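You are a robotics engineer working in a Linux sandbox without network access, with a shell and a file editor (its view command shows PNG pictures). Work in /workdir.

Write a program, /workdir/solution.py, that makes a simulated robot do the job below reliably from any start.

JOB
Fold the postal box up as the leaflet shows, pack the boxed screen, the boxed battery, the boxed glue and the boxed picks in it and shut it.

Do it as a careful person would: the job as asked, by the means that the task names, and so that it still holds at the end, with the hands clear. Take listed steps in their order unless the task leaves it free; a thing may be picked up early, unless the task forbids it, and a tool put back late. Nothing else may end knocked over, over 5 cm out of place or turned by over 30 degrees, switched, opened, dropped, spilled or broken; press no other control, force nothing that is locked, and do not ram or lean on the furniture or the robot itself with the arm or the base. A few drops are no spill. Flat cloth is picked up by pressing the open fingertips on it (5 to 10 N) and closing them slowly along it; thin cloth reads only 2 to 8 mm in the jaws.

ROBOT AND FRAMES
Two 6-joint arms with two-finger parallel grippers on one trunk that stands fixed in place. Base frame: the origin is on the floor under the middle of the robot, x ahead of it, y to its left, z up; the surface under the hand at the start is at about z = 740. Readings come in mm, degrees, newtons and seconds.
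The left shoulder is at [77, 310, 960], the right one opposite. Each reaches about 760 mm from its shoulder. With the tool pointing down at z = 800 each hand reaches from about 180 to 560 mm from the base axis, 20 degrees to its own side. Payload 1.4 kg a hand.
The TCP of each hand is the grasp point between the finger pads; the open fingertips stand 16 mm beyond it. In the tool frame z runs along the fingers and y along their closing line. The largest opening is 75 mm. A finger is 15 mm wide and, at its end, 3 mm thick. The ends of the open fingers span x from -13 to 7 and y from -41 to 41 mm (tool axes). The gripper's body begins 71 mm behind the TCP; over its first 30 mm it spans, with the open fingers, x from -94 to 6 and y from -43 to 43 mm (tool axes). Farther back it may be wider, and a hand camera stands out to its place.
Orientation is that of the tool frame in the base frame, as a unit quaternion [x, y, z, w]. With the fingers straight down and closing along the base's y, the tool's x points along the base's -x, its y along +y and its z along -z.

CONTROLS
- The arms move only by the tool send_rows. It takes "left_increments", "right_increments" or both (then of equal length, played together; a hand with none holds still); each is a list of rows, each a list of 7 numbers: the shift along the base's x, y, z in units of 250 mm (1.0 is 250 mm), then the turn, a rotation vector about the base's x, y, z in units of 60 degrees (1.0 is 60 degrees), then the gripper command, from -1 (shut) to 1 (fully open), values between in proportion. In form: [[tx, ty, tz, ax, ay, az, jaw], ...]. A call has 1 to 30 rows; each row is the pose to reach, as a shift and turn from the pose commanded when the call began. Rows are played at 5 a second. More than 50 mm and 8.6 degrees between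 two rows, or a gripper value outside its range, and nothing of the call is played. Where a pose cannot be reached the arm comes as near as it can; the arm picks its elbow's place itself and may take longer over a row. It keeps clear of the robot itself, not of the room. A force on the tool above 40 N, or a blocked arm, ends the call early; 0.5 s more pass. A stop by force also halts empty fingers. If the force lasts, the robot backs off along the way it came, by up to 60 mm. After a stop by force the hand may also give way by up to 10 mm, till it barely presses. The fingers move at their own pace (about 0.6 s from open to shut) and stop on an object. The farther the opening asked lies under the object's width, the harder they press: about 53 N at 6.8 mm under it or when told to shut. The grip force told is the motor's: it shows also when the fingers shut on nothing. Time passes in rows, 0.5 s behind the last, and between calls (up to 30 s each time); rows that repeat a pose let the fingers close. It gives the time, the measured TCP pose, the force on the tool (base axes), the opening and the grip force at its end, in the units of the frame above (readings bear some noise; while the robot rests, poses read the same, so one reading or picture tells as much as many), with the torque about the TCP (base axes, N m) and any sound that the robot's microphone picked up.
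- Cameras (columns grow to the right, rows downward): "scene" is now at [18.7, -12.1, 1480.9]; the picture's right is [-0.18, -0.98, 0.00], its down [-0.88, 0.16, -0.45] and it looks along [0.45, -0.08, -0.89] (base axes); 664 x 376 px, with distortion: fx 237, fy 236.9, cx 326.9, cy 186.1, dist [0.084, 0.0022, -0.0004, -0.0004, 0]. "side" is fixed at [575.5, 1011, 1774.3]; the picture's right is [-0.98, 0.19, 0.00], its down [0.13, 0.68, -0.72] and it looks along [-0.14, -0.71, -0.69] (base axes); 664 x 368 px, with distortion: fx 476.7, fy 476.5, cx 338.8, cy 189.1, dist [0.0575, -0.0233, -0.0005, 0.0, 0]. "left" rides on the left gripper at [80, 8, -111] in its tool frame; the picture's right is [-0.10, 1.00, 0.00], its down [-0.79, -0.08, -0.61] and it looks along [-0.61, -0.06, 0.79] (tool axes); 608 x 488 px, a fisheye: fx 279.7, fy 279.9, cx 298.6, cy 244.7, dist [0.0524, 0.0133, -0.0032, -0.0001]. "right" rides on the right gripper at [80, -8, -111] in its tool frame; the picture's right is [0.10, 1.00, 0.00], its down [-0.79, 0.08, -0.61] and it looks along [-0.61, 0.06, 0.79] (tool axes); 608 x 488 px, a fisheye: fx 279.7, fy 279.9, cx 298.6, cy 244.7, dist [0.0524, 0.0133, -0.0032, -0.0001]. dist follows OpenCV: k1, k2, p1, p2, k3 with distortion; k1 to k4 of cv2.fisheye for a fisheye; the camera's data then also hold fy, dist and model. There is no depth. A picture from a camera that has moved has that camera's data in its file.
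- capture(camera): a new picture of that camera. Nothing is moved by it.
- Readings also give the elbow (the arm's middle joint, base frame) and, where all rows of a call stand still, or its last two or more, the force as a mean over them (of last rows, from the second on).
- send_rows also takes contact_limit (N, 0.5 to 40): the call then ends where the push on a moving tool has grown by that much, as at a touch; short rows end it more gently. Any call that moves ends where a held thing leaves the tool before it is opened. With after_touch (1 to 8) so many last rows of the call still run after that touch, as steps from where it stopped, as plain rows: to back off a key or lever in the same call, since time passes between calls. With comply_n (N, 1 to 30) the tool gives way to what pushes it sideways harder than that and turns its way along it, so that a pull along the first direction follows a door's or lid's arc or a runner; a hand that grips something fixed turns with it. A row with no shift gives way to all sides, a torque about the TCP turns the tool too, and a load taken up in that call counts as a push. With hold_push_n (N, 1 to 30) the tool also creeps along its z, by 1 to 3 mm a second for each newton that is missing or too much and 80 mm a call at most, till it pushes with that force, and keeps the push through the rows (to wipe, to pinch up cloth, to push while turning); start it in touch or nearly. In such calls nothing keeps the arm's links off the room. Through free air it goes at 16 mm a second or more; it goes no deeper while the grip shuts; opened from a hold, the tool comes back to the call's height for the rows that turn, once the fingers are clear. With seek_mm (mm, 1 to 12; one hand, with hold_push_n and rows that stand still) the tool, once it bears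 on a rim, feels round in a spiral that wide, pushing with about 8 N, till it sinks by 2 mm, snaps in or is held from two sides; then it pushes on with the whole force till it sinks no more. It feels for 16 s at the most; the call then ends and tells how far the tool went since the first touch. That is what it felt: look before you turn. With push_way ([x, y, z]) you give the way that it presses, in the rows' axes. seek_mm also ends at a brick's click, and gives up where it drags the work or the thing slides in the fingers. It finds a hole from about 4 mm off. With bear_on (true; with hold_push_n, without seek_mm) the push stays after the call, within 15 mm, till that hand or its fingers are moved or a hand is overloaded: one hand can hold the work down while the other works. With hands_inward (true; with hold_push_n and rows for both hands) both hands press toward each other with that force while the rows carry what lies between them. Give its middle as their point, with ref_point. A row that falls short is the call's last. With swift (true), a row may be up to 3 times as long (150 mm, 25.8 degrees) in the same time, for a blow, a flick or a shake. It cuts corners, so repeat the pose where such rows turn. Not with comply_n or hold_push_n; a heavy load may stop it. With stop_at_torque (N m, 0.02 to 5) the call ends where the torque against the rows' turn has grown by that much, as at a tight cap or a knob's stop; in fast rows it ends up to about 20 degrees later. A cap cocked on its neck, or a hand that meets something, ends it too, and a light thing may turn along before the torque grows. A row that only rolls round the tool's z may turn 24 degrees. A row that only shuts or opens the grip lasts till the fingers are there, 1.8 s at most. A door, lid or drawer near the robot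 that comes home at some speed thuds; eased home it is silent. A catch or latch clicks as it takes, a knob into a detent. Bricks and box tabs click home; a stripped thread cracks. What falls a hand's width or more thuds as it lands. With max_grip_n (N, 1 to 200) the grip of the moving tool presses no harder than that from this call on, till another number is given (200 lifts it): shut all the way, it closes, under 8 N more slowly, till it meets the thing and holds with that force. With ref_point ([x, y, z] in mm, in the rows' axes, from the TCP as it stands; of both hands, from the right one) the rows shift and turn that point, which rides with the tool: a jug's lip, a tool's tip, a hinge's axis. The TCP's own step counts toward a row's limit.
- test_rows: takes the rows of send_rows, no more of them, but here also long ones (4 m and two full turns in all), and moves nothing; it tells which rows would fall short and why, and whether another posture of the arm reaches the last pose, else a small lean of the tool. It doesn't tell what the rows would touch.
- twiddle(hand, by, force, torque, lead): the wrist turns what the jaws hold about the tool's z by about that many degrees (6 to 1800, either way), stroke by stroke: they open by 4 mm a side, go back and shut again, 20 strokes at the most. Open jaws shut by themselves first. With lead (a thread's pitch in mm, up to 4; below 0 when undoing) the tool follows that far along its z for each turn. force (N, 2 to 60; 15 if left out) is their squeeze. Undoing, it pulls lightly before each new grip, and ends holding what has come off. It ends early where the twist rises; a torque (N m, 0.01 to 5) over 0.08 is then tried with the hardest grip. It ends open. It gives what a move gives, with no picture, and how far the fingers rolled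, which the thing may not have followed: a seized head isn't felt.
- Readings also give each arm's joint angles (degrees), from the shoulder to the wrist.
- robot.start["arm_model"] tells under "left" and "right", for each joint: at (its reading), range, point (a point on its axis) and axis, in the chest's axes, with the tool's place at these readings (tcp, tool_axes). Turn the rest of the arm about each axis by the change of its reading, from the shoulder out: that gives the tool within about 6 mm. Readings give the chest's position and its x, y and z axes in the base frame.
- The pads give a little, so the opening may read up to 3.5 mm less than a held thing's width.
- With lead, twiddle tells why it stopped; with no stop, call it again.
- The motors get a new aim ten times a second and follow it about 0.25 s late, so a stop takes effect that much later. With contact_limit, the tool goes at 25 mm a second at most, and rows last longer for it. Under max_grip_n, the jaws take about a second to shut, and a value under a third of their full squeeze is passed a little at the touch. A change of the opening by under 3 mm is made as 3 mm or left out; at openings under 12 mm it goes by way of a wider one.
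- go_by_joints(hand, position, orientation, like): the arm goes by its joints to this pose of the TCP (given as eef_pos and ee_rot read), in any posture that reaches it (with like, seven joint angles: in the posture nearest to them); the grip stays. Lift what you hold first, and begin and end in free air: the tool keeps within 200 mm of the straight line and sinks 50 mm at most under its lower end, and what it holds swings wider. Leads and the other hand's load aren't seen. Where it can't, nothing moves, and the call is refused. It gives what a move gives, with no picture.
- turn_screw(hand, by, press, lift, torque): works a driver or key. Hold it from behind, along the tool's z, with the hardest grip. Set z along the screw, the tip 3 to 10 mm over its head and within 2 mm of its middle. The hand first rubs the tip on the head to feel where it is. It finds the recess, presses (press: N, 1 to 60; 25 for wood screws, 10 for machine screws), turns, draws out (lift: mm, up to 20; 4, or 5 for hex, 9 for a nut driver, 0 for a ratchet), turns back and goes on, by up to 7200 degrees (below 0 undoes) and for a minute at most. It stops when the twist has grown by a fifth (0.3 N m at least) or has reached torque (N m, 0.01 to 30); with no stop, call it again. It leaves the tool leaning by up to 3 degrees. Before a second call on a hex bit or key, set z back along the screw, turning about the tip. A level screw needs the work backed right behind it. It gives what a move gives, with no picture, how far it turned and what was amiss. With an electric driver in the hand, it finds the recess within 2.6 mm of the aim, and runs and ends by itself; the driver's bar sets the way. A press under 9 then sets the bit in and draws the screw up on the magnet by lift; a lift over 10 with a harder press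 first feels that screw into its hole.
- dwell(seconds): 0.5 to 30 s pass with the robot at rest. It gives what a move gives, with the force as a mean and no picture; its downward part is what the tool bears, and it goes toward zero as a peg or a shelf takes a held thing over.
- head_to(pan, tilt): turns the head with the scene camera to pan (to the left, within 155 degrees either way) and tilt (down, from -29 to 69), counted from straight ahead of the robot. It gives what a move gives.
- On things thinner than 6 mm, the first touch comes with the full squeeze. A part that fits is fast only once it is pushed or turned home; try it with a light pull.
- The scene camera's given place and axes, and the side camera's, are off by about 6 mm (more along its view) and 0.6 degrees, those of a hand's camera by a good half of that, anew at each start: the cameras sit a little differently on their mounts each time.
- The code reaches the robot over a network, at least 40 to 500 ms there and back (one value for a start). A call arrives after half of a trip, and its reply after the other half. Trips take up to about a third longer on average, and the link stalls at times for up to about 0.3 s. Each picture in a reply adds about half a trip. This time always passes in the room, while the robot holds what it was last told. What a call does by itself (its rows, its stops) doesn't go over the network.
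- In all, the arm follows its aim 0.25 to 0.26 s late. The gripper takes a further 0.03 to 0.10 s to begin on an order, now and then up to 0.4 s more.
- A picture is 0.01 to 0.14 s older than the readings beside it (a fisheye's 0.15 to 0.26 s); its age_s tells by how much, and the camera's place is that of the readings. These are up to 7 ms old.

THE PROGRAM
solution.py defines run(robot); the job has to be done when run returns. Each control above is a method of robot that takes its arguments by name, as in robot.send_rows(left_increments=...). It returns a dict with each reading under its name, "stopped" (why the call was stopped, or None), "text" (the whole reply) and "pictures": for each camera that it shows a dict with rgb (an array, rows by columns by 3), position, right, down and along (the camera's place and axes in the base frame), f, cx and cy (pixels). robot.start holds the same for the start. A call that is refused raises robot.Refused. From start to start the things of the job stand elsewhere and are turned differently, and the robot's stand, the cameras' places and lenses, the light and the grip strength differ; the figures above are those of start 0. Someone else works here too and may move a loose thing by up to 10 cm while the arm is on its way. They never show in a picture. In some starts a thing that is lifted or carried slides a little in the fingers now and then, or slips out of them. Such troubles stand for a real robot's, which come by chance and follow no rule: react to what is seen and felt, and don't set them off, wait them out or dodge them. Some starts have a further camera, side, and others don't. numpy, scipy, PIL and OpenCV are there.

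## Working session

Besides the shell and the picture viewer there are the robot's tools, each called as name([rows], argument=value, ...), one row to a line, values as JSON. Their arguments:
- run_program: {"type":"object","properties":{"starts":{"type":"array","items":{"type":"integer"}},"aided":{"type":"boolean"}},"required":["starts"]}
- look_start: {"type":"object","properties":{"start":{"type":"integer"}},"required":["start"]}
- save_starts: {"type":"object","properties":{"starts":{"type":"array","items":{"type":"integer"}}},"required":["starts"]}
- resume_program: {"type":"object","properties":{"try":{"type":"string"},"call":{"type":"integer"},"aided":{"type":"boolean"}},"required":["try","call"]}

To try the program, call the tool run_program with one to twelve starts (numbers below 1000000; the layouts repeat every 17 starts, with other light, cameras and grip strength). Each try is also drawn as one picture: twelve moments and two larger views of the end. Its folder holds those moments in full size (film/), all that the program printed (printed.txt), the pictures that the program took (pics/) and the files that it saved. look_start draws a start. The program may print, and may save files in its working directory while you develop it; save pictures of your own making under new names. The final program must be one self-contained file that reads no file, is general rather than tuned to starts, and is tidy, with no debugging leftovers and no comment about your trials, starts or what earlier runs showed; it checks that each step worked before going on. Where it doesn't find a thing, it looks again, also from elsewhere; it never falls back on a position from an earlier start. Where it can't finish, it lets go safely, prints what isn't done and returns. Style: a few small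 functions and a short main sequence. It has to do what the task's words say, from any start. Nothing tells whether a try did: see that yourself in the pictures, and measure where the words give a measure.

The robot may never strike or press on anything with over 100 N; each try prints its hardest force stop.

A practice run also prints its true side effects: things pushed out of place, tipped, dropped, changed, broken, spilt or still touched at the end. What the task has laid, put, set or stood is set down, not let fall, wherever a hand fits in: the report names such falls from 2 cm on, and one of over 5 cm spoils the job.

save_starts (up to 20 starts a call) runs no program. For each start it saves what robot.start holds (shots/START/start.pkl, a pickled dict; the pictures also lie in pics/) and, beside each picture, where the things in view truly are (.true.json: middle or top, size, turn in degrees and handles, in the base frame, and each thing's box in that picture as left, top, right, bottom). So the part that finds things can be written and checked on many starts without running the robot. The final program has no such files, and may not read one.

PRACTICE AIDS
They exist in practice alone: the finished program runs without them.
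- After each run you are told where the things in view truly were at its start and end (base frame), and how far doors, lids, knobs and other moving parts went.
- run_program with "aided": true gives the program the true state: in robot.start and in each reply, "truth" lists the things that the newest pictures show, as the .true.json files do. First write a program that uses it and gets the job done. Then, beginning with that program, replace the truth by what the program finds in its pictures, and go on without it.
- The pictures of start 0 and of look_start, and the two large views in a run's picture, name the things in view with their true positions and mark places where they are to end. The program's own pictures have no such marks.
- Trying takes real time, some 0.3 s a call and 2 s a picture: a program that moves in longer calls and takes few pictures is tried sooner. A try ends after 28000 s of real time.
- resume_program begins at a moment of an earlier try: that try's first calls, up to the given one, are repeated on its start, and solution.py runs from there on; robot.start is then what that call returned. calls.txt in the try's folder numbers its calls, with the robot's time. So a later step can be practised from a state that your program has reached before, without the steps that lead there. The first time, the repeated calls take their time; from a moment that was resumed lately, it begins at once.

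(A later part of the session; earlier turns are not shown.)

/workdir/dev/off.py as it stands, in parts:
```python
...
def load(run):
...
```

```bash
cd /workdir/dev; cat p_blank.py p_box.py d_dev.py build.py
```

```text
# ---------------------------------------------------------------- finding the blank

TABLE = 740.0
CARD = 3.0
# half of the flat blank's outline in its own frame: x across, y toward the lid, origin in the floor's middle
OUTLINE = np.array([
    (0, -182.5), (37, -182.5), (37, -185.5), (69, -185.5), (69, -182.5), (96, -182.5), (99.2, -129), (101, -129),
    (103, -138), (138, -138), (147.7, -119), (148.2, -79), (150, -79), (150, 78), (148.2, 78), (148.2, 115.5),
    (138.4, 134), (103, 134), (99, 135.5), (110, 140), (120.7, 150.2), (130, 164.5), (138.1, 182), (138.1, 262),
    (99, 276.8), (97, 283), (93.6, 283), (81.3, 324), (0, 324)])


def placed(points, spot):
    """Points of the box's frame in the base frame; spot is the floor's x, y and turn."""
    return points @ rot(Z * spot[2]).T + vec(spot[0], spot[1], TABLE)


def outline_samples(step=6.0):
    points, normals = [], []
    for a, b in zip(OUTLINE, OUTLINE[1:]):
        length = np.linalg.norm(b - a)
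        t = (b - a) / length
        for d in np.arange(3, length - 2.9, step) if length > 10 else []:
            for s in (1, -1):
                points.append([s * (a[0] + t[0] * d), a[1] + t[1] * d, CARD])
                normals.append([s * t[1], -t[0], 0])
    return np.array(points), np.array(normals)


def card_map(rgb, wood):
    """1 where the picture is bright and bluer than the table, 0 on the table."""
    rgb = rgb + 1
    tint = np.log(rgb[..., 2] / rgb[..., 0]) - np.log(wood[2] / wood[0])
    return np.clip((tint - 0.1) / 0.15, 0, 1) * (rgb[..., 2] > wood[2])


def search_blank(view):
    """The blank's rough spot and how well it matches."""
    res = 4.0
    x, y = np.arange(-60, 900, res), np.arange(-640, 640, res)
    top = view.from_above(x, y, TABLE + CARD)
    near = top[(x > 300) & (x < 600)].reshape(-1, 3) + 1
    warmth = near[:, 0] / near[:, 2] * (near[:, 1] > np.median(near[:, 1]) * 0.7)
    wood = np.median(near[warmth > np.percentile(warmth, 60)], 0)
    card = card_map(top, wood).astype(np.float32)
    shape = np.vstack([OUTLINE, OUTLINE[::-1] * [-1, 1]]) - [0, 70]
    best = (-1, None)
    for turn in range(0, 360, 4):
        inside = np.zeros((151, 151), np.uint8)
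        corners = shape @ rot(Z * turn)[:2, :2].T / res + 75
        cv2.fillPoly(inside, [np.round(corners[:, ::-1]).astype(np.int32)], 1)
        rim = cv2.dilate(inside, np.ones((9, 9))) - inside
        score = cv2.matchTemplate(card, (inside / inside.sum() - rim / rim.sum()).astype(np.float32), cv2.TM_CCORR)
        i, j = np.unravel_index(score.argmax(), score.shape)
        if score[i, j] > best[0]:
            best = score[i, j], vec(x[i + 75] + 70 * sin(turn), y[j + 75] - 70 * cos(turn), wrap(turn))
    return best


def find_edges(view, points, normals, reach, camera=None):
    """Where the card's bright face ends near each outline point: the points found, their pixels and normals."""
    rgb = view.rgb.astype(np.float32)
    blue = cv2.GaussianBlur(rgb[..., 2], (0, 0), 0.7)
    light = cv2.GaussianBlur(rgb.max(2), (0, 0), 1.5)
    dark = cv2.morphologyEx((light < 0.42 * np.percentile(light, 90)).astype(np.uint8), cv2.MORPH_OPEN, np.ones((4, 4)))
    blue[cv2.dilate(dark, np.ones((9, 9))) > 0] = np.nan
    uv = view.project(points, camera)
    along = view.project(points + np.cross(normals, Z), camera) - uv
    n = along[:, ::-1] * [-1, 1] / np.linalg.norm(along, axis=1)[:, None]
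    n *= np.sign(((view.project(points + normals, camera) - uv) * n).sum(1))[:, None]
    s = np.arange(-reach - 1, reach + 1.01, 0.5)
    line = (uv[:, None] + s[:, None] * n[:, None]).astype(np.float32)
    profile = cv2.remap(blue, line[..., 0], line[..., 1], cv2.INTER_LINEAR, borderValue=np.nan)
    drop = np.nan_to_num(profile[:, :-2] - profile[:, 2:])
    i, k = np.arange(len(uv)), drop[:, 1:-1].argmax(1) + 1
    a, b, c = drop[i, k - 1], drop[i, k], drop[i, k + 1]
    ok = (b > 5) & (a > 0) & (c > 0) & (b >= a) & (b >= c)
    shift = s[k + 1] + 0.25 * (a - c) / np.minimum(a - 2 * b + c, -1e-6)
    return ok, (uv + shift[:, None] * n)[ok], n[ok]


def match_outline(view, spot, reaches):
    """Fit the camera's place to the flat blank at spot; return the outline points seen, their pixels and normals."""
    points, normals = outline_samples()
    world, facing, x = placed(points, spot), normals @ rot(Z * spot[2]).T, np.zeros(6)
    camera = lambda x: (view.place + x[:3], rot(x[3:]) @ view.axes)
    for reach in reaches:
        ok, uv, n = find_edges(view, world, facing, reach, camera(x))
        miss = lambda x: ((view.project(world[ok], camera(x)) - uv) * n).sum(1)
        x = least_squares(lambda x: np.r_[miss(x), x[:3] / 30, x[3:] / 6], x, loss='cauchy', f_scale=reach / 5).x
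    good = np.abs(miss(x)) < 1.0
    return points[ok][good], uv[good], n[good]


def fit_spot(view, spot):
    points, uv, n = match_outline(view, spot, (6, 4, 3, 2))
    return least_squares(lambda s: ((view.project(placed(points, s)) - uv) * n).sum(1), spot).x


def find_fingertips(views):
    """Pixels of the two fingertips in pictures that one camera took with its fingers open."""
    grey = np.max([v.rgb.astype(np.float32).mean(2) for v in views], 0)
    found = []
    for u0, v0 in ((226, 210), (372, 210)):
        patch = cv2.resize(grey[v0 - 30:v0 + 25, u0 - 28:u0 + 28], None, fx=4, fy=4, interpolation=cv2.INTER_CUBIC)
        labels = cv2.connectedComponents((patch < np.percentile(patch, [4, 55]).mean()).astype(np.uint8))[1]
        v, u = np.nonzero(labels == np.bincount(labels[-1][labels[-1] > 0], minlength=1).argmax())
        found.append((u0 - 28.4 + u[v <= v.min() + 8].mean() / 4, v0 - 30.5 + v.min() / 4))
    return np.array(found)


def calibrate(rig, spot, views):
    """Fit the errors of both arms and of the scene camera, and the blank's spot, to pictures of the blank."""
    opened = [[v for v in views if v.arm is arm and v.width > 70] for arm in rig.arms]
    tips = [(vs[0], find_fingertips(vs)) for vs in opened]
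    x = prior = np.r_[Arm.PRIOR, Arm.PRIOR, np.zeros(6), spot]
    spread = np.r_[Arm.SPREAD, Arm.SPREAD, [7.0] * 3, [0.6] * 3, 30, 30, 10]
    share = {rig.left: slice(0, 21), rig.right: slice(21, 42), None: slice(42, 48)}
    camera = functools.cache(lambda view, errors: view.camera(np.array(errors)))

    def edge_misses(x, view, points, uv, n):
        return ((view.project(placed(points, x[48:]), camera(view, tuple(x[share[view.arm]]))) - uv) * n).sum(1)

    def misses(x):
        out = [(x - prior) / spread]
        out += [edge_misses(x, *s) * w * np.sqrt((10 if s[0].arm else 60) / len(s[1])) for s, w in zip(seen, trust)]
        for v, uv in tips:
            p, R = v.arm.true_pose(v.motors, v.joints, x[share[v.arm]])
            ends = p + np.array([[5.5, -38.8, 0], [5.5, 38.8, 0]]) @ R.T
            out.append((v.project(ends, v.camera(x[share[v.arm]])) - uv).ravel() / 0.7)
        return np.concatenate(out)

    for reaches in ((26, 16, 8, 4, 3), (8, 4, 3), (4, 3)):
        seen = [(v, *match_outline(v, x[48:], reaches if v.arm else (5, 3, 2))) for v in views]
        seen = [s for s in seen if len(s[1]) > 50]
        trust = np.ones(len(seen))
        for _ in range(3):
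            x = least_squares(misses, x, x_scale=spread, max_nfev=4).x
            scatter = np.array([np.sqrt(np.mean(edge_misses(x, *s) ** 2)) for s in seen])
            trust = 1 / np.sqrt(1 + (scatter / 1.5) ** 4)
        rig.left.errors, rig.right.errors, rig.scene_errors = x[:21], x[21:42], x[42:48]
        for v in views:
            v.place, v.axes = v.camera(x[share[v.arm]])
    return x[48:], scatter


def tool(heading, lean=0.0, toward=0.0):
    """Fingers down with the hand's camera looking along heading, then leaned so that they point toward a heading."""
    return rot(lean * vec(sin(toward), -cos(toward), 0)) @ rot(Z * heading) @ DOWN


def parked(arm):
    return vec(270, 470 * arm.side, 990), tool(20 * arm.side)


def survey(rig, arm, spot):
    """Pictures of the blank by one hand's camera from several postures."""
    s, views = arm.side, []
    x = np.clip(spot[0] - 30, 330, 400)
    for dx, y, z, heading, lean, toward, opening in (
            (-80, 230, 900, -50, 10, -50, 75), (0, 60, 850, -130, 30, -40, 75), (60, -60, 840, -140, 15, -60, 75),
            (70, -40, 830, -30, 15, -20, 0), (-30, -60, 820, 40, 20, -90, 0), (-30, 70, 820, -10, 12, 170, 0),
            (-110, 60, 830, 0, 20, 0, 0), (90, 170, 840, -110, 20, -110, 75)):
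        rig.move({arm: [(vec(x + dx, y * s, z), tool(heading * s, lean, toward * s), opening)]}, rest=2)
        views.append(rig.look(arm))
    rig.move({arm: [(vec(300, 300 * s, 950), tool(0)), parked(arm)]})
    return views


def find_blank(rig):
    rig.move({arm: [parked(arm)] for arm in rig.arms})
    rig.take(rig.robot.head_to(pan=0, tilt=60))
    scene = rig.look()
    score, spot = search_blank(scene)
    spot = fit_spot(scene, spot)
    views = [scene] + survey(rig, rig.left, spot) + survey(rig, rig.right, spot)
    result = calibrate(rig, spot, views)
    print('blank', score, spot, result, '\n', rig.left.errors, '\n', rig.right.errors, '\n', rig.scene_errors)
    return result[0]


# ---------------------------------------------------------------- the box

def panels():
    """Each panel's parent, its outward way, its crease's distance from the floor's middle and its outline, lying flat."""
    whole = lambda half: [(-u, v) for u, v in half[::-1]] + half
    found = {'floor': (None, None, 0, whole([(101.3, -81.3), (101.3, 81.3)])),
             'front': ('floor', -Y, 81.3, whole([(101, -81.3), (101, -129)])),
             'top': ('front', -Y, 129, whole([(99.2, -129), (99, -136)])),
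             'inner': ('top', -Y, 136, whole([(99, -136), (96, -182.5)])),
             'back': ('floor', Y, 81.3, whole([(101, 81.3), (101, 130)])),
             'lid': ('back', Y, 130, whole([(97, 130), (97, 283)])),
             'flap': ('lid', Y, 283, whole([(93.6, 283), (81.3, 324)]))}
    for s, name in ((-1, 'near '), (1, 'far ')):
        own = lambda shape: [(s * u, v) for u, v in shape]
        found[name + 'side'] = 'floor', s * X, 101.3, own([(101.3, -79), (150, -79), (150, 78), (101.3, 78)])
        found[name + 'front ear'] = name + 'side', -Y, 79, own([(103, -79), (103, -138), (138, -138), (147.7, -119), (148.2, -79)])
        found[name + 'back ear'] = name + 'side', Y, 78, own([(103, 78), (103, 134), (138.4, 134), (148.2, 115.5), (148.2, 78)])
        found[name + 'wing'] = 'lid', s * X, 97, own([(97, 135.5), (110, 140), (120.7, 150.2), (130, 164.5), (138.1, 182), (138.1, 262), (97, 277.5)])
    return found


PANELS = panels()


class Box:
    """Where the box lies and how it is folded. Its frame has u away from the robot, v toward the lid and z up."""

    def __init__(self, spot):
        self.side = 1 if abs(spot[2]) > 90 else -1
        self.origin = vec(spot[0], spot[1], TABLE)
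        self.axes = rot(Z * (spot[2] + 90 * (1 + self.side))) * [1, -self.side, 1]
        self.angles = dict.fromkeys(PANELS, 0.0)

    def at(self, *p):
        return self.origin + np.reshape(p, (-1, 3) if np.ndim(p[0]) > 1 else 3) @ self.axes.T

    def pose(self, p, R):
        """A hand's pose in the box's frame as one in the base frame."""
        return self.at(p), self.axes @ R * [1, -self.side, 1]

    def local(self, p):
        return (p - self.origin) @ self.axes

    def folding(self, name, **angles):
        """Turn and shift that take a panel from the flat blank to its place in the box's frame."""
        parent, out, distance, _ = PANELS[name]
        if not parent:
            return np.eye(3), np.zeros(3)
        R, t = self.folding(parent, **angles)
        Q, crease = rot(np.cross(out, Z) * angles.get(name, self.angles[name])), out * distance + Z * CARD / 2
        return R @ Q, t + R @ (crease - Q @ crease)

    def on(self, name, p, **angles):
        R, t = self.folding(name, **angles)
        return np.asarray(p, float) @ R.T + t

    def shifted(self, x):
        other = copy.copy(self)
        other.origin, other.axes = self.origin + x[:3], rot(x[3:]) @ self.axes
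        return other


# ================================================================ development harness
import sys, pickle, base64, traceback, time
np.set_printoptions(precision=1, suppress=True, linewidth=220)
SHORT = {'back wall': 'B', 'lid': 'L', 'right lid wing': 'Wr', 'left lid wing': 'Wl', 'right back ear': 'EBr', 'left back ear': 'EBl', 'lid flap': 'FL',
         'right side': 'Sr', 'left side': 'Sl', 'front wall': 'F', 'right front ear': 'EFr', 'left front ear': 'EFl', 'wall top': 'T', 'inner wall': 'I'}

class Tap:
    """Counts and logs the calls."""
    def __init__(self, robot, n=0):
        self.r, self.n, self.start, self.Refused = robot, n, robot.start, robot.Refused
        self.views = []; self.truth = None; self.last = None
    def __getattr__(self, name):
        def call(**kw):
            rep = getattr(self.r, name)(**kw); self.n += 1
            if name == 'capture': self.truth = rep.get('truth')
            elif name != 'test_rows':
                self.last = rep
                if rep.get('stopped'): print(f'   [{self.n}] stopped:', rep['stopped'][:40] if 'as was asked' in rep['stopped'] else rep['stopped'][:250])
                for k in rep:
                    if k not in self.start and k not in ('truth', 'taken') and 'joints allow' not in k and 'mean force' not in k: print(f'   [{self.n}]', k, str(rep[k])[:250])
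            return rep
        return call

def truth_line(truth):
    if not truth: return ''
    a = {SHORT[t['name'][11:]]: t['now'] for t in truth if 'now' in t}
    b = [f"box {t['centre']} {t['yaw']:.0f} t{t['tilt']:.0f}" for t in truth if t['name'] == 'postal box']
    return ' '.join(b) + ' ' + ' '.join(f'{k}={a[k]:.0f}' for k in sorted(a) if abs(a[k]) > 0.6)

_look = Rig.look
def look(self, arm=None):
    v = _look(self, arm)
    if isinstance(self.robot, Tap):
        ok, buf = cv2.imencode('.png', v.rgb)
        self.robot.views.append(dict(n=self.robot.n, hand=arm.hand if arm else None, png=buf.tobytes(), data={k: x for k, x in v.data.items() if k != 'rgb'},
                                 place=v.place, axes=v.axes, truth=self.robot.truth, read=self.robot.last and {k: x for k, x in self.robot.last.items() if k not in ('pictures', 'truth', 'text')},
                                 errors=[a.errors for a in self.arms] + [self.scene_errors]))
    return v
Rig.look = look

def snap(rig, tag, *arms, side=False):
    """Pictures for the log, with the truth."""
    seen = {}
    if side:
        try: rig.robot.capture(camera='side'); seen.update({t['name']: t for t in rig.robot.truth or []})
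        except rig.robot.Refused: pass
    for a in arms or [None]:
        rig.look(a); seen.update({t['name']: t for t in rig.robot.truth or []})
    print(f'[{rig.robot.n}] {tag}:', truth_line(list(seen.values())))
    return seen

def mark(rig, name, state):
    robot = rig.robot; rig.robot = None
    open(f'ck_{name}.pkl', 'wb').write(pickle.dumps((robot.n, freeze(state))))
    rig.robot = robot
    print(f'[{robot.n}] checkpoint {name}')

def freeze(o, memo=None):
    memo = {} if memo is None else memo
    if id(o) in memo: return memo[id(o)]
    if type(o).__name__ in ('Rig', 'Arm', 'Chain', 'Job', 'Box'):
        d = memo[id(o)] = {'__cls__': type(o).__name__}
        d.update({k: freeze(v, memo) for k, v in o.__dict__.items()}); return d
    if type(o).__name__ == 'View': return None
    if isinstance(o, (list, tuple)): return type(o)(freeze(v, memo) for v in o)
    if isinstance(o, dict): return {k: freeze(v, memo) for k, v in o.items()}
    return o

def thaw(o, memo=None):
    memo = {} if memo is None else memo
    if id(o) in memo: return memo[id(o)]
    if isinstance(o, dict) and '__cls__' in o:
        x = memo[id(o)] = object.__new__(globals()[o['__cls__']])
        x.__dict__.update({k: thaw(v, memo) for k, v in o.items() if k != '__cls__'}); return x
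    if isinstance(o, (list, tuple)): return type(o)(thaw(v, memo) for v in o)
    if isinstance(o, dict): return {k: thaw(v, memo) for k, v in o.items()}
    return o

def run(robot):
    old = sys.stdout; sys.stdout = open('log.txt', 'w')
    n, state = (0, None) if not CHECKPOINT else pickle.loads(base64.b64decode(CHECKPOINT))
    tap = Tap(robot, n)
    try:
        main(tap, thaw(state))
    except Exception:
        traceback.print_exc(file=sys.stdout)
    finally:
        sys.stdout.close(); sys.stdout = old
        pickle.dump(tap.views, open('views.pkl', 'wb'))

def touch(rig, arm, p, R, push=2.0):
    rig.move({arm: [(p + Z * 25, R), (p + Z * 7, R)]})
    rig.move({arm: [(p - Z * 10, R)]}, step=2.5, contact_limit=3.5)
    print(arm.hand, 'touch', arm.pose[0] - p, arm.force)
    q = arm.pose[0]
    rig.move({arm: [(vec(p[0], p[1], q[2] - push / 1.4), R)]})
    return q[2]


def land(rig, arm, p, R, push):
    """Set the fingertips down near p and press; return the height found."""
    rig.move({arm: [(p + Z * 25, R), (p + Z * 6, R)]}, rest=1)
    free = arm.force[2]
    off = p + Z * 6 - arm.pose[0]; off[2] = 0
    rig.move({arm: [(p + off - Z * 10, R)]}, step=2.5, contact_limit=4)
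    z = arm.pose[0][2]
    rig.move({arm: [arm.pressing(vec(*(p + off)[:2], z - 1), R, -Z * push)]}, rest=1)
    print(arm.hand, 'land', arm.pose[0] - p, 'free', free, arm.force)
    return arm.pose[0][2]


def _box(lo, hi, n=(5, 5, 3)):
    return np.stack(np.meshgrid(*[np.linspace(a, b, k) for a, b, k in zip(lo, hi, n)]), -1).reshape(-1, 3)
def hand_cloud(opening):
    f = [(x, s * (opening / 2 + t), -d) for d, t, x0 in ((0, 1.5, -5), (20, 6, -22), (40, 16, -39), (62, 28, -57)) for x in (x0, (x0 + 6) / 2, 6) for s in (-1, 1)]
    f = np.array(f, float); f[:, 1] = f[:, 1].clip(-55, 55)
    return np.vstack([f, _box((-94, -50, -117), (6, 50, -87), (7, 7, 3)), _box((-79, -35, -215), (-9, 35, -117), (4, 4, 6)), _box((68, -22, -148), (105, 22, -112), (3, 3, 3)), _box((6, -8, -130), (70, 8, -115), (4, 2, 2))])
def arm_cloud(arm, p, R, opening):
    """p, R: motor TCP pose."""
    q = arm.chain.inverse(p, R)
    if q is None: return p[None], -99
    pts = arm.chain.forward(q)[2]
    fore = pts[2] + np.linspace(0.3, 1, 6)[:, None] * (pts[3] - pts[2])
    fore = (fore[:, None] + 35 * np.vstack([np.eye(3), -np.eye(3)])).reshape(-1, 3)
    return np.vstack([hand_cloud(opening) @ R.T + p + R @ TIP, fore]), np.minimum(q - arm.chain.limits[:, 0], arm.chain.limits[:, 1] - q).min()
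_play = Rig.play
def play(self, tracks, options):
    from scipy.spatial import cKDTree
    worst = [999, 999, 999]
    n = len(next(iter(tracks.values())))
    for k in sorted({*range(0, n, 2), n - 1}):
        cl = []
        for a in self.arms:
            c, m = arm_cloud(a, *(a.motor_pose(*tracks[a][k][:2]) if a in tracks else a.aim), a.opening); cl.append(c)
            if a in tracks:
                d = np.maximum(c - [150, 999, 855], [0, -999, 770] - c).clip(0)
                worst[1], worst[2] = min(worst[1], np.linalg.norm(d, axis=1).min()), min(worst[2], m)
        worst[0] = min(worst[0], cKDTree(cl[0]).query(cl[1])[0].min())
    if worst[0] < 35 or worst[1] < 20 or worst[2] < 6: print(f'   [{self.robot.n + 1}] TIGHT hands {worst[0]:.0f} platform {worst[1]:.0f} joints {worst[2]:.0f}')
    return _play(self, tracks, options)
Rig.play = play

class Dry:
    """A robot that just goes where it is told."""
    Refused = ZeroDivisionError
    def __init__(self, start): self.start, self.n, self.rig = start, 0, None
#!/usr/bin/env python3
"""build.py exp.py [run_dir checkpoint_name] -> ../solution.py"""
import sys, base64, pickle, os
os.chdir('/workdir/dev')
parts = [p for p in open('PARTS').read().split()]
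src = ''.join(open(p).read() for p in parts) + open('d_dev.py').read() + '\n' + open(sys.argv[1]).read()
ck = ''
if len(sys.argv) > 2:
    raw = open(f'/workdir/runs/{sys.argv[2]}/ck_{sys.argv[3]}.pkl', 'rb').read()
    ck = base64.b64encode(raw).decode(); print('resume try', sys.argv[2], 'call', pickle.loads(raw)[0])
src += f'\nCHECKPOINT = {ck!r}\n'
compile(src, 'solution.py', 'exec')
open('/workdir/solution.py', 'w').write(src)
open('/workdir/dev/lib.py', 'w').write(''.join(open(p).read() for p in parts) + open('d_dev.py').read())
```

```bash
cd /workdir/dev; cat e11.py; echo ------; cat e13.py; echo ------; cat e14.py; echo -----; cat vw.py lg off.py; ls ../runs; ls ../start0 ../start0/pics ../shots/3 ../shots/3/pics
```

```text
def wall(rig, arm, spot, sx, v, plan):
    B = lambda *p: placed(vec(*p), spot)
    o = rot(Z * spot[2]) @ vec(sx, 0, 0); axis = np.cross(o, Z)
    head = wrap(angle(o[1], o[0]) + 90)
    if head * arm.side > 0: head = wrap(head + 180)
    R0 = tool(head)
    rep = lambda: (arm.force, arm.width, rig.robot.last[arm.hand + '_finger_force'], rig.robot.last[arm.hand + '_wrist_torque'])
    def pose(th, w):
        T = rot(axis * th)
        return h + T @ o * w / 2, T @ R0
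    def go(*steps, push=20, **kw):
        rig.move({arm: [(*arm.pressing(*pose(th, w), -Z * push, h), max(0, w - s)) for th, w, s in steps]}, step=8, **kw)
    h = B(sx * (101.3 - 8), v, 3)
    p, R = pose(-3, 62)
    rig.move({arm: [(p + Z * 90, R, 62), (p + Z * 40, R)]})
    h[2] += land(rig, arm, p, R, 5) - p[2]
    p, R = pose(-3, 62)
    rig.move({arm: [arm.pressing(p, R, -Z * 22)]})
    rig.move({arm: [(*arm.goal, 0)]}, rest=5, max_grip_n=16)
    print(*rep(), end=' '); snap(rig, 'shut', arm)
    h += o * (62 - arm.width) / 2
    for k, top in enumerate(plan):
        w = arm.width
        go((0, w, 8), (top, w, 8))
        print(top, arm.pose[0] - pose(top, w)[0], *rep(), end=' '); snap(rig, 'lift', arm)
        go((top, 64, 0), (top, 64, 0), (top, 64, 0), (0, 62, 0))
        snap(rig, 'open', arm)
        go((0, w - 6, 8), rest=3)
        while arm.width > 6 and rig.robot.last[arm.hand + '_finger_force'] < 6:
            go((0, max(3, arm.width - 10), 8), rest=3)
        print(arm.pose[0] - pose(0, arm.width)[0], *rep(), end=' '); snap(rig, 'shut', arm)
        if arm.width < 8: break
    for top in (0, 10, 20, 28):
        go((0, 3, 3), (0, 3, 3), (top, 3, 3), push=8)
        print(top, *rep(), end=' '); snap(rig, 'over', arm)
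        go((top, 40, 0), (0, 40, 0), push=8)
        snap(rig, 'open', arm)
    rig.move({arm: [(h + Z * 70 + o * 10, R0)]})
    for t in (2, 10, 30):
        rig.robot.dwell(seconds=t); snap(rig, 'wait', arm)

def main(robot, state):
    rig, spot = state; rig.robot = robot
    L, Rr = rig.arms
    rig.move({L: [(vec(300, 250, 900), tool(-45), 62)]})
    wall(rig, L, spot, 1, -10, (18, 35, 35, 35))
    mark(rig, 'near', (rig, spot))
    snap(rig, 'end', None, side=True)
------
def main(robot, state):
    rig, spot = state; rig.robot = robot
    L, Rr = rig.arms
    B = lambda *p: placed(vec(*p), spot)
    D = lambda *p: rot(Z * spot[2]) @ vec(*p)
    Rl = tool(-90, 12, -70)
    v = -45
    def at(th, r=38):
        p = B(101.3 + r * cos(th) + 3 * sin(th), v, 1.5 + r * sin(th) - 2 * cos(th))
        return L.pressing(p, Rl, D(-5 * sin(th), 0, 5 * cos(th)))
    for top, wait in ((137, 0), (137, 30), (150, 0), (165, 0), (178, 0)):
        rig.move({L: [at(th) for th in np.linspace(70, top, 10)]}, step=8, rest=3)
        print(top, L.pose[0] - L.goal[0], robot.last.get('left_mean force'), Rr.force, end=' '); snap(rig, 'in', L)
        if wait: robot.dwell(seconds=wait); print(L.force, end=' '); snap(rig, 'in', L)
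        rig.move({L: [at(th) for th in np.linspace(top, 60, 10)] + [(B(135, v, 34), Rl)]}, step=8, rest=3)
        print('   ', end=' '); snap(rig, 'out', L)
    mark(rig, 'near', (rig, spot))
    Rl = tool(-90, 0, 0)
    def at(th, r=38):
        p = B(101.3 + r * cos(th) - 3 * sin(th), v, 1.5 + r * sin(th) + 2 * cos(th))
        return L.pressing(p, Rl, -D(-5 * sin(th), 0, 5 * cos(th)))
    rig.move({L: [(B(135, v, 70), Rl), (B(70, v, 70), Rl), (B(70, v, 35), Rl)]})
    for top in (75, 60, 45, 20, 3):
        rig.move({L: [at(th) for th in np.linspace(110, top, 10)]}, step=8, rest=3)
        print(top, L.pose[0] - L.goal[0], robot.last.get('left_mean force'), Rr.force, end=' '); snap(rig, 'in', L)
        rig.move({L: [at(th) for th in np.linspace(top, 120, 10)] + [(B(70, v, 35), Rl)]}, step=8, rest=3)
        print('   ', end=' '); snap(rig, 'out', L)
------
import re
def probe(rig, arm, poses):
    rows = arm.rows([(p, R, 0) for p, R in poses])
    rep = rig.robot.test_rows(**{arm.hand + '_increments': rows})
    return rep
def main(robot, state):
    rig, spot = state; rig.robot = robot
    L, Rr = rig.arms
    for a in rig.arms: a.errors = np.zeros(21)
    rig.move({L: [(vec(330, 250, 900), tool(-45), 0)]})
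    first = True
    for y in (0, 120, 230):
        for head, lean, toward in ((-90, 0, 0), (-90, 15, 0), (-90, 30, 0), (-45, 0, 0), (0, 0, 0), (-90, 25, -90), (-130, 0, 0)):
            out = []
            for z in (745, 790, 870):
                R = tool(head, lean, toward)
                xs = np.arange(380, 149, -10)
                ps = [(vec(x, y, z), R) for x in xs]
                ps = [q for q in ps if L.margin(*q) > 1]
                if not ps: out.append(None); continue
                rep = probe(rig, L, ps)
                if first: print(rep); first = False
                m = re.search(r'row (\d+)[^:]*: ([^;]*)', rep['text'])
                out.append((int(ps[int(m[1]) - 1][0][0]), m[2][-14:]) if m else ('ok', int(ps[-1][0][0])))
            print(y, head, lean, toward, out)
-----
#!/usr/bin/env python3
"""vw.py run cols scale [crop x0,y0,x1,y1|-] n1 n2 ... : pictures by call number (ranges a-b)"""
import sys, pickle, cv2, numpy as np, os, glob
run = sys.argv[1]
if run == '.': run = os.path.basename(max(glob.glob('/workdir/runs/*'), key=os.path.getmtime))
cols, sc, crop = int(sys.argv[2]), float(sys.argv[3]), sys.argv[4]
V = pickle.load(open(f'/workdir/runs/{run}/views.pkl', 'rb')); ims = []
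for a in sys.argv[5:]:
    only = None
    if a[0] in 'slr': only, a = a[0], a[1:]
    lo, hi = (list(map(int, a.split('-'))) * 2)[:2]
    for e in V:
        if lo <= e['n'] <= hi and (not only or (e['hand'] or 's')[0] == only):
            im = cv2.imdecode(np.frombuffer(e['png'], np.uint8), 1)[:, :, ::-1]
            if crop != '-': x0, y0, x1, y1 = map(int, crop.split(',')); im = im[y0:y1, x0:x1]
            s = sc
            if crop == '-' and not e['hand']: im = im[40:290, 180:490]; s = sc * 1.95
            im = cv2.resize(np.ascontiguousarray(im), None, fx=s, fy=s, interpolation=cv2.INTER_CUBIC if s > 1 else cv2.INTER_AREA)
            cv2.putText(im, f"{e['n']} {e['hand'] or ''}", (4, 16), 0, 0.55, (0, 0, 255), 2); ims.append(im)
H = max(i.shape[0] for i in ims); W = max(i.shape[1] for i in ims)
m = np.zeros((H*((len(ims)+cols-1)//cols), W*cols, 3), np.uint8)
for k, i in enumerate(ims): m[(k//cols)*H:(k//cols)*H+i.shape[0], (k%cols)*W:(k%cols)*W+i.shape[1]] = i
cv2.imwrite('/tmp/a.png', m); print(len(ims), m.shape)
#!/bin/bash
cd /workdir/runs; d=${1:-$(ls -dt * | head -1)}; echo $d; grep -v 'the force on the tool changed by' $d/log.txt | grep -v '^blank\|^ \[' | cut -c1-${W:-260}
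from lib import *
import lib
def load(run):
    s = int(run.split('start')[1].split('_')[0]) % 17
    st = pickle.load(open(f'/workdir/shots/{s}/start.pkl', 'rb'))
    class R: start = st
    rig = Rig(R); out = []
    for e in pickle.load(open(f'/workdir/runs/{run}/views.pkl', 'rb')):
        if e['read']: rig.take(e['read'])
        rig.left.errors, rig.right.errors, rig.scene_errors = [np.r_[x, np.zeros(5)] if len(x) == 16 else x for x in e['errors']]
        pic = dict(e['data'], rgb=cv2.imdecode(np.frombuffer(e['png'], np.uint8), 1))
        v = View(pic, rig, getattr(rig, e['hand']) if e['hand'] else None); v.n = e['n']; v.truth = e['truth']
        out.append(v)
    return rig, out
def tile(ims, cols, path='/tmp/a.png'):
    H = max(i.shape[0] for i in ims); W = max(i.shape[1] for i in ims)
    m = np.zeros((H*((len(ims)+cols-1)//cols), W*cols, 3), np.uint8)
    for k, i in enumerate(ims): m[(k//cols)*H:(k//cols)*H+i.shape[0], (k%cols)*W:(k%cols)*W+i.shape[1]] = i
    cv2.imwrite(path, m[:, :, ::-1])
002_start3
003_start2
003_start3
004_start3
005_start3
006_start3
007_start3
008_start3
009_start3
010_start3
011_start3
012_start3
013_start3
014_start3
015_start3
016_start3
017_start3
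018_start3
019_start3
020_start3
021_start3
022_start3
../shots/3:
pics
start.pkl

../shots/3/pics:
000_left.json
000_left.png
000_left.true.json
000_right.json
000_right.png
000_right.true.json
000_scene.json
000_scene.png
000_scene.true.json
000_side.json
000_side.png
000_side.true.json

../start0:
pics

../start0/pics:
000_left.json
000_left.png
000_right.json
000_right.png
000_scene.json
000_scene.png
000_side.json
000_side.png
```

View /workdir/start0/pics/000_scene.png

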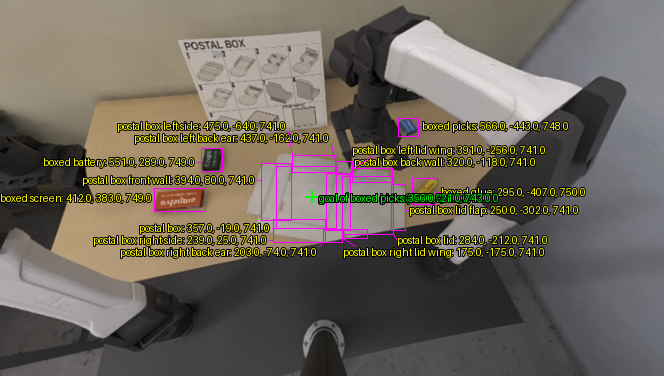

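View /workdir/start0/pics/000_side.png

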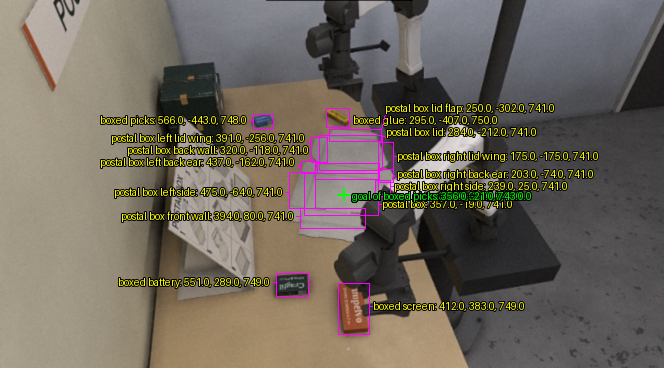

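```bash
cd /workdir; ls pics; cat dev/e12.py; python3 - <<'E'
import json
t=json.load(open('shots/3/pics/000_scene.true.json'))
for x in (t if isinstance(t,list) else t.get('things',t)): print(x)
E
cd dev; ./lg 020_start3 | head -40; ./lg 019_start3 | head -40
```

```text
def main(robot, state):
    rig, spot = state; rig.robot = robot
    spot = spot + [11, 1, 1]
    L, Rr = rig.arms
    B = lambda *p: placed(vec(*p), spot)
    D = lambda *p: rot(Z * spot[2]) @ vec(*p)
    Rh = tool(60, 25, 100)
    Rl = tool(-90, 6, 0)
    v = -40
    rig.move({L: [(B(158, v, 70), Rl, 0)], Rr: [(vec(330, -250, 900), tool(45), 0), (B(10, 40, 50), Rh)]})
    zh = land(rig, Rr, B(10, 40, 3), Rh, 25) - TABLE
    rig.move({L: [(B(158, v, 4), Rl)]})
    def at(th, n=0):
        p = B(101.3 + 49.7 * cos(th) + 2 * sin(th) + 3.5, v, 1.5 + 49.7 * sin(th) - 14)
        return L.pressing(p, Rl, D(-n * cos(th) - 3 * sin(th), 0, -n * sin(th) + 3 * cos(th)))
    last = 20
    for top in (45, 60, 75, 90, 105, 120, 135):
        rig.move({L: [at(th, 5 if th < 50 else 0) for th in range(last, top + 1, 5)]}, step=8, rest=3)
        print(top, L.pose[0] - L.goal[0], robot.last['left_mean force'], Rr.force, end=' '); snap(rig, 'in', L)
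        back = [at(th) for th in range(top, max(20, top - 50) - 1, -5)]
        rig.move({L: back + [(back[-1][0] + D(min(35, 158 - 104 - 49.7 * cos(max(20, top - 50))), 0, 0), Rl)]}, step=8, rest=3)
        print('   ', robot.last['left_mean force'], end=' '); snap(rig, 'out', L)
        last = max(20, top - 50)
    for t in (2, 10, 30):
        rig.robot.dwell(seconds=t); snap(rig, 'wait', L)
    mark(rig, 'near', (rig, spot))
    snap(rig, 'end', None, side=True)
{'name': 'postal box', 'centre': [392.0, 3.0, 741.0], 'size': [203.0, 163.0, 3.0], 'yaw': -178.0, 'tilt': 0, 'foot_top_z': [740.0, 743.0], 'box': [311, 153, 364, 213]}
{'name': 'boxed screen', 'centre': [368.0, 476.0, 749.0], 'size': [59.0, 132.0, 18.0], 'yaw': -108.0, 'tilt': 0, 'foot_top_z': [740.0, 758.0], 'box': [167, 152, 212, 194]}
{'name': 'postal box inside', 'top': [392.0, 1.0, 743.0], 'size': [176.0, 126.0], 'yaw': -178.0}
{'name': 'boxed battery', 'centre': [463.0, 255.0, 749.0], 'size': [52.0, 82.0, 18.0], 'yaw': -101.0, 'tilt': 0, 'foot_top_z': [740.0, 758.0], 'box': [253, 141, 278, 167]}
{'name': 'boxed glue', 'centre': [468.0, -470.0, 750.0], 'size': [24.0, 100.0, 20.0], 'yaw': 94.0, 'tilt': 0, 'foot_top_z': [740.0, 760.0], 'box': [481, 156, 501, 188]}
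{'name': 'boxed picks', 'centre': [319.0, -384.0, 748.0], 'size': [45.0, 62.0, 17.0], 'yaw': 47.0, 'tilt': 0, 'foot_top_z': [740.0, 757.0], 'box': [453, 201, 482, 227]}
{'name': 'postal box right back ear', 'centre': [270.0, -106.0, 741.0], 'handles': [[275.0, -127.0, 741.0]], 'moves': 'turns', 'axis': [-1.0, -0.03, 0.0], 'pivot': [268.0, -79.0, 741.0], 'now': 0.0, 'shut_open': [90.0, 0.0], 'box': [363, 213, 382, 227]}
{'name': 'postal box right lid wing', 'centre': [283.0, -210.0, 741.0], 'handles': [[270.0, -222.0, 741.0]], 'moves': 'turns', 'axis': [-0.03, 1.0, 0.0], 'pivot': [302.0, -206.0, 741.0], 'now': 0.0, 'shut_open': [90.0, 0.0], 'box': [381, 212, 429, 228]}
{'name': 'postal box back wall', 'centre': [395.0, -103.0, 741.0], 'moves': 'turns', 'axis': [-1.0, -0.03, 0.0], 'pivot': [394.0, -78.0, 741.0], 'now': -0.0, 'shut_open': [90.0, 0.0], 'box': [363, 156, 380, 213]}
{'name': 'postal box lid', 'centre': [399.0, -203.0, 741.0], 'moves': 'turns', 'axis': [-1.0, -0.03, 0.0], 'pivot': [396.0, -126.0, 741.0], 'now': 0.0, 'shut_open': [90.0, 0.0], 'box': [378, 157, 432, 216]}
{'name': 'postal box right side', 'centre': [266.0, -1.0, 741.0], 'moves': 'turns', 'axis': [-0.03, 1.0, 0.0], 'pivot': [290.0, 0.0, 741.0], 'now': 0.0, 'shut_open': [90.0, 0.0], 'box': [310, 208, 363, 227]}
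{'name': 'postal box lid flap', 'centre': [402.0, -299.0, 741.0], 'handles': [[402.0, -311.0, 741.0]], 'moves': 'turns', 'axis': [-1.0, -0.03, 0.0], 'pivot': [401.0, -279.0, 741.0], 'now': 0.0, 'shut_open': [90.0, 0.0], 'box': [425, 161, 445, 214]}
{'name': 'postal box left lid wing', 'centre': [514.0, -202.0, 741.0], 'handles': [[528.0, -213.0, 741.0]], 'moves': 'turns', 'axis': [0.03, -1.0, 0.0], 'pivot': [496.0, -200.0, 741.0], 'now': 0.0, 'shut_open': [90.0, 0.0], 'box': [381, 148, 423, 160]}
{'name': 'postal box left back ear', 'centre': [521.0, -98.0, 741.0], 'handles': [[512.0, -118.0, 741.0]], 'moves': 'turns', 'axis': [-1.0, -0.03, 0.0], 'pivot': [520.0, -71.0, 741.0], 'now': 0.0, 'shut_open': [90.0, 0.0], 'box': [363, 144, 380, 156]}
{'name': 'postal box right front ear', 'centre': [262.0, 106.0, 741.0], 'handles': [[266.0, 129.0, 741.0]], 'moves': 'turns', 'axis': [1.0, 0.03, 0.0], 'pivot': [263.0, 77.0, 741.0], 'now': -0.0, 'shut_open': [90.0, 0.0], 'box': [290, 208, 311, 223]}
{'name': 'postal box left side', 'centre': [517.0, 7.0, 741.0], 'moves': 'turns', 'axis': [0.03, -1.0, 0.0], 'pivot': [493.0, 7.0, 741.0], 'now': 0.0, 'shut_open': [90.0, 0.0], 'box': [317, 141, 364, 155]}
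020_start3
   [95] stopped: stopped in row 4 (right hand): the force
right land [-1.8 -4.6 -2.5] free 0.6 [-0.7 -1.  29. ]
45 [-16.2   3.9  -3.7] [-4.58, -0.23, -0.26] [-0.6 -0.5 27. ] [99] in: box [403.0, 4.0, 741.0] -177 t0 Sr=36
    [0.35, -1.15, -0.72] [101] out: box [403.0, 4.0, 741.0] -177 t0 Sr=22
60 [-11.3   1.2  -4. ] [-3.56, -0.5, -1.65] [ 0.2 -0.7 27.1] [103] in: box [403.0, 4.0, 741.0] -177 t0 Sr=49
    [0.1, -0.44, 0.04] [105] out: box [403.0, 4.0, 741.0] -177 t0 Sr=22
75 [-12.3   1.3  -0.8] [-4.17, 0.6, -1.17] [ 0.2 -1.2 27.1] [107] in: box [403.0, 4.0, 741.0] -177 t0 Sr=65
    [-0.09, 0.54, 0.31] [109] out: box [403.0, 4.0, 741.0] -177 t0 Sr=31
90 [-14.4   1.8  -0.4] [-5.37, -0.13, 6.31] [ 1.6 -1.1 27.3] [111] in: box [404.0, 4.0, 741.0] -177 t0 Sr=79
    [-0.02, -0.06, -0.31] [113] out: box [404.0, 4.0, 741.0] -177 t0 Sr=42
105 [-12.4   1.8  -0.5] [-4.72, 0.38, 2.01] [-0.1 -2.7 27.5] [115] in: box [404.0, 4.0, 741.0] -177 t0 Sr=97
    [0.35, -0.67, -0.33] [117] out: box [404.0, 4.0, 741.0] -177 t0 Sr=52
120 [-10.7   3.    1.1] [-4.21, 0.65, 2.64] [ 0.5 -1.1 27.2] [119] in: box [404.0, 4.0, 741.0] -177 t0 Sr=118
    [0.33, -0.82, -0.32] [121] out: box [404.0, 4.0, 741.0] -177 t0 Sr=64
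135 [-8.8  2.   3.2] [-4.27, -0.64, 7.16] [-0.1 -1.4 26.3] [123] in: box [404.0, 4.0, 741.0] -177 t0 EBr=-5 EFr=-5 Sr=137
    [0.46, -1.39, -0.3] [125] out: box [404.0, 4.0, 741.0] -177 t0 EBr=-1 EFr=-1 Sr=76
[127] wait: box [404.0, 4.0, 741.0] -177 t0 EBr=-1 EFr=-1 Sr=76
[129] wait: box [404.0, 4.0, 741.0] -177 t0 EBr=-1 EFr=-1 Sr=76
[131] wait: box [404.0, 4.0, 741.0] -177 t0 EBr=-1 EFr=-1 Sr=76
[131] checkpoint near
[133] end: box [404.0, 4.0, 741.0] -177 t0 EBr=-1 EFr=-1 Sr=76
019_start3
   [95] stopped: stopped in row 4 (right hand): the force
right land [-2.5 -4.7 -2.5] free 0.4 [-1.  -1.4 27.6]
   [97] left hand out of reach, approached as far as the arm can row 2 (row 2: the arm would meet the robot's body; short by 31.0 mm and 0.0 degrees)
Traceback (most recent call last):
  File "solution.py", line 573, in run
    main(tap, thaw(state))
    ~~~~^^^^^^^^^^^^^^^^^^
  File "solution.py", line 611, in main
    rig.move({L: [(B(158, v, 4), Rl)]})
    ~~~~~~~~^^^^^^^^^^^^^^^^^^^^^^^^^^^
  File "solution.py", line 231, in move
    stopped = self.play({arm: t[k:k + size] for arm, t in tracks.items()}, options)
  File "solution.py", line 246, in play
    raise Halt('an arm is in the way of the robot itself')
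<run_path>.Halt: an arm is in the way of the robot itself
```

```bash
cd /workdir/dev; ./lg 017_start3 | head -24 | cut -c1-170; ./lg 018_start3 | head -16| cut -c1-170; python3 vw.py 020_start3 3 0.8 - l101 l109 l123 l125 s133
```

```text
017_start3
   [40] stopped: stopped in row 5 (right hand): the force
right land [-0.6  0.   0.6] free -0.3 [ 1.4 -0.1  8.7]
table 20 [-0.2  7.9  0.5] [-0.8 -3.9  4.7]
table 40 [-0.1 27.5  0.3] [ 0.9 -3.7  4.9]
table 60 [-0.5 46.5  0.4] [ 0.7 -3.   5.1]
table 80 [-0.7 67.7  0.4] [ 1.3 -5.   5.8]
   [49] stopped: stopped in row 6 (left hand): the force 
left land [-0.5  0.2 -1.5] free 0.5 [-1.9 -0.1  8.6]
[-3.   0.1 -1.8] [-0.1  0.5 -0. ] [ 1.  -1.9 23.3] 60.0 [0.08, 0.31, -0.01]
[52] down: box [391.0, 8.0, 741.0] -178 t0 
[52] checkpoint ready
[-1.3 -0.1 -1.6] [-0.2  0.2  0.1] [-1.4  1.  22. ] 54.4 10.9 [0.03, -0.3, 0.0] [54] shut: box [389.0, 8.0, 741.0] -178 t0 
6 [-0.9 -0.2 -1.8] [-0.7 -0.7 17.5] 54.1 8.8 [0.1, -0.61, -0.01] [56] lift: box [389.0, 8.0, 741.0] -178 t0 Sr=10
[58] open: box [389.0, 8.0, 741.0] -178 t0 
[-2.1  0.2 -1.6] [-0.2  0.2  0.2] [-0.2 -1.9 22. ] 53.8 13.5 [0.11, -0.33, 0.0] [61] shut: box [389.0, 8.0, 741.0] -178 t0 
10 [-1.3 -0.1 -1.8] [-0.9 -1.7 19. ] 53.1 10.6 [0.08, -0.67, 0.01] [63] lift: box [389.0, 8.0, 741.0] -178 t0 Sr=15
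[65] open: box [389.0, 8.0, 741.0] -178 t0 
[-2.7  0.1 -1.5] [-0.3  0.2  0.3] [-2.1 -1.8 21.4] 53.3 13.9 [0.1, -0.52, -0.07] [68] shut: box [388.0, 8.0, 741.0] -178 t0 
14 [-1.4 -0.2 -1.8] [-0.3 -0.3 18.2] 52.5 8.8 [0.08, -0.62, 0.02] [70] lift: box [388.0, 8.0, 741.0] -178 t0 Sr=19
[72] open: box [388.0, 8.0, 741.0] -178 t0 Sr=4
[-2.8  0.2 -1.9] [-0.1  0.2  0.3] [-1.6 -1.1 23.4] 52.6 14.2 [0.03, -0.52, -0.01] [75] shut: box [388.0, 8.0, 741.0] -178 t0 Sr=4
20 [ 1.3 -1.5 -4.4] [ 2.3 -0.9 15.7] 34.6 0.0 [0.06, -0.12, 0.0] [77] lift: box [388.0, 8.0, 741.0] -178 t0 Sr=7
[79] open: box [386.0, 8.0, 741.0] -177 t0 Sr=7
018_start3
   [41] stopped: stopped in row 6 (left hand): the force 
left land [-1.2  0.5 -1.4] free 0.4 [-1.1  0.1  8.3]
[ 0.3 -1.  24.3] 52.5 11.4 [0.09, -0.24, 0.02] [45] shut: box [389.0, 3.0, 741.0] -178 t0 
18 [-0.1  0.1 -2.6] [-0.5  0.6 21.9] 51.4 11.8 [0.0, -0.62, -0.01] [47] lift: box [389.0, 3.0, 741.0] -178 t0 Sr=23
[49] open: box [389.0, 3.0, 741.0] -178 t0 Sr=6
[-1.7  0.3 -1.9] [-1.7 -0.5 21.5] 51.5 14.3 [0.07, -0.56, -0.07] [51] shut: box [389.0, 3.0, 741.0] -178 t0 Sr=10
35 [-0.2 -0.3 -3.8] [-0.7  0.1 15.6] 44.2 1.5 [0.14, -0.28, 0.07] [53] lift: box [391.0, 3.0, 741.0] -178 t0 Sr=42
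[55] open: box [391.0, 3.0, 742.0] -178 t0 Sr=12
[-8.   9.  -1.1] [ 0.3  0.1 21. ] 44.5 11.3 [0.06, -0.4, 0.0] [57] shut: box [390.0, 3.0, 742.0] -178 t0 Sr=11
35 [-4.5  8.1 -1.6] [-1.9  2.9 16.7] 43.0 11.5 [0.01, -0.29, -0.01] [59] lift: box [390.0, 3.0, 741.0] -178 t0 Sr=47
[61] open: box [390.0, 3.0, 742.0] -178 t0 Sr=18
[-7.3  8.4 -1.2] [-1.4  0.3 21.8] 44.5 12.6 [-0.02, -0.48, 0.0] [63] shut: box [389.0, 3.0, 742.0] -178 t0 Sr=18
35 [-4.2  7.4 -2.3] [-0.1  1.4 17.1] 43.0 12.1 [0.05, -0.24, 0.04] [65] lift: box [389.0, 3.0, 741.0] -178 t0 Sr=53
[67] open: box [389.0, 2.0, 742.0] -178 t0 Sr=20
[-8.4  7.8 -1.1] [-1.8  1.2 23. ] 44.0 11.8 [-0.06, -0.49, -0.02] [69] shut: box [388.0, 2.0, 742.0] -178 t0 Sr=20
5 (780, 1458, 3)
```

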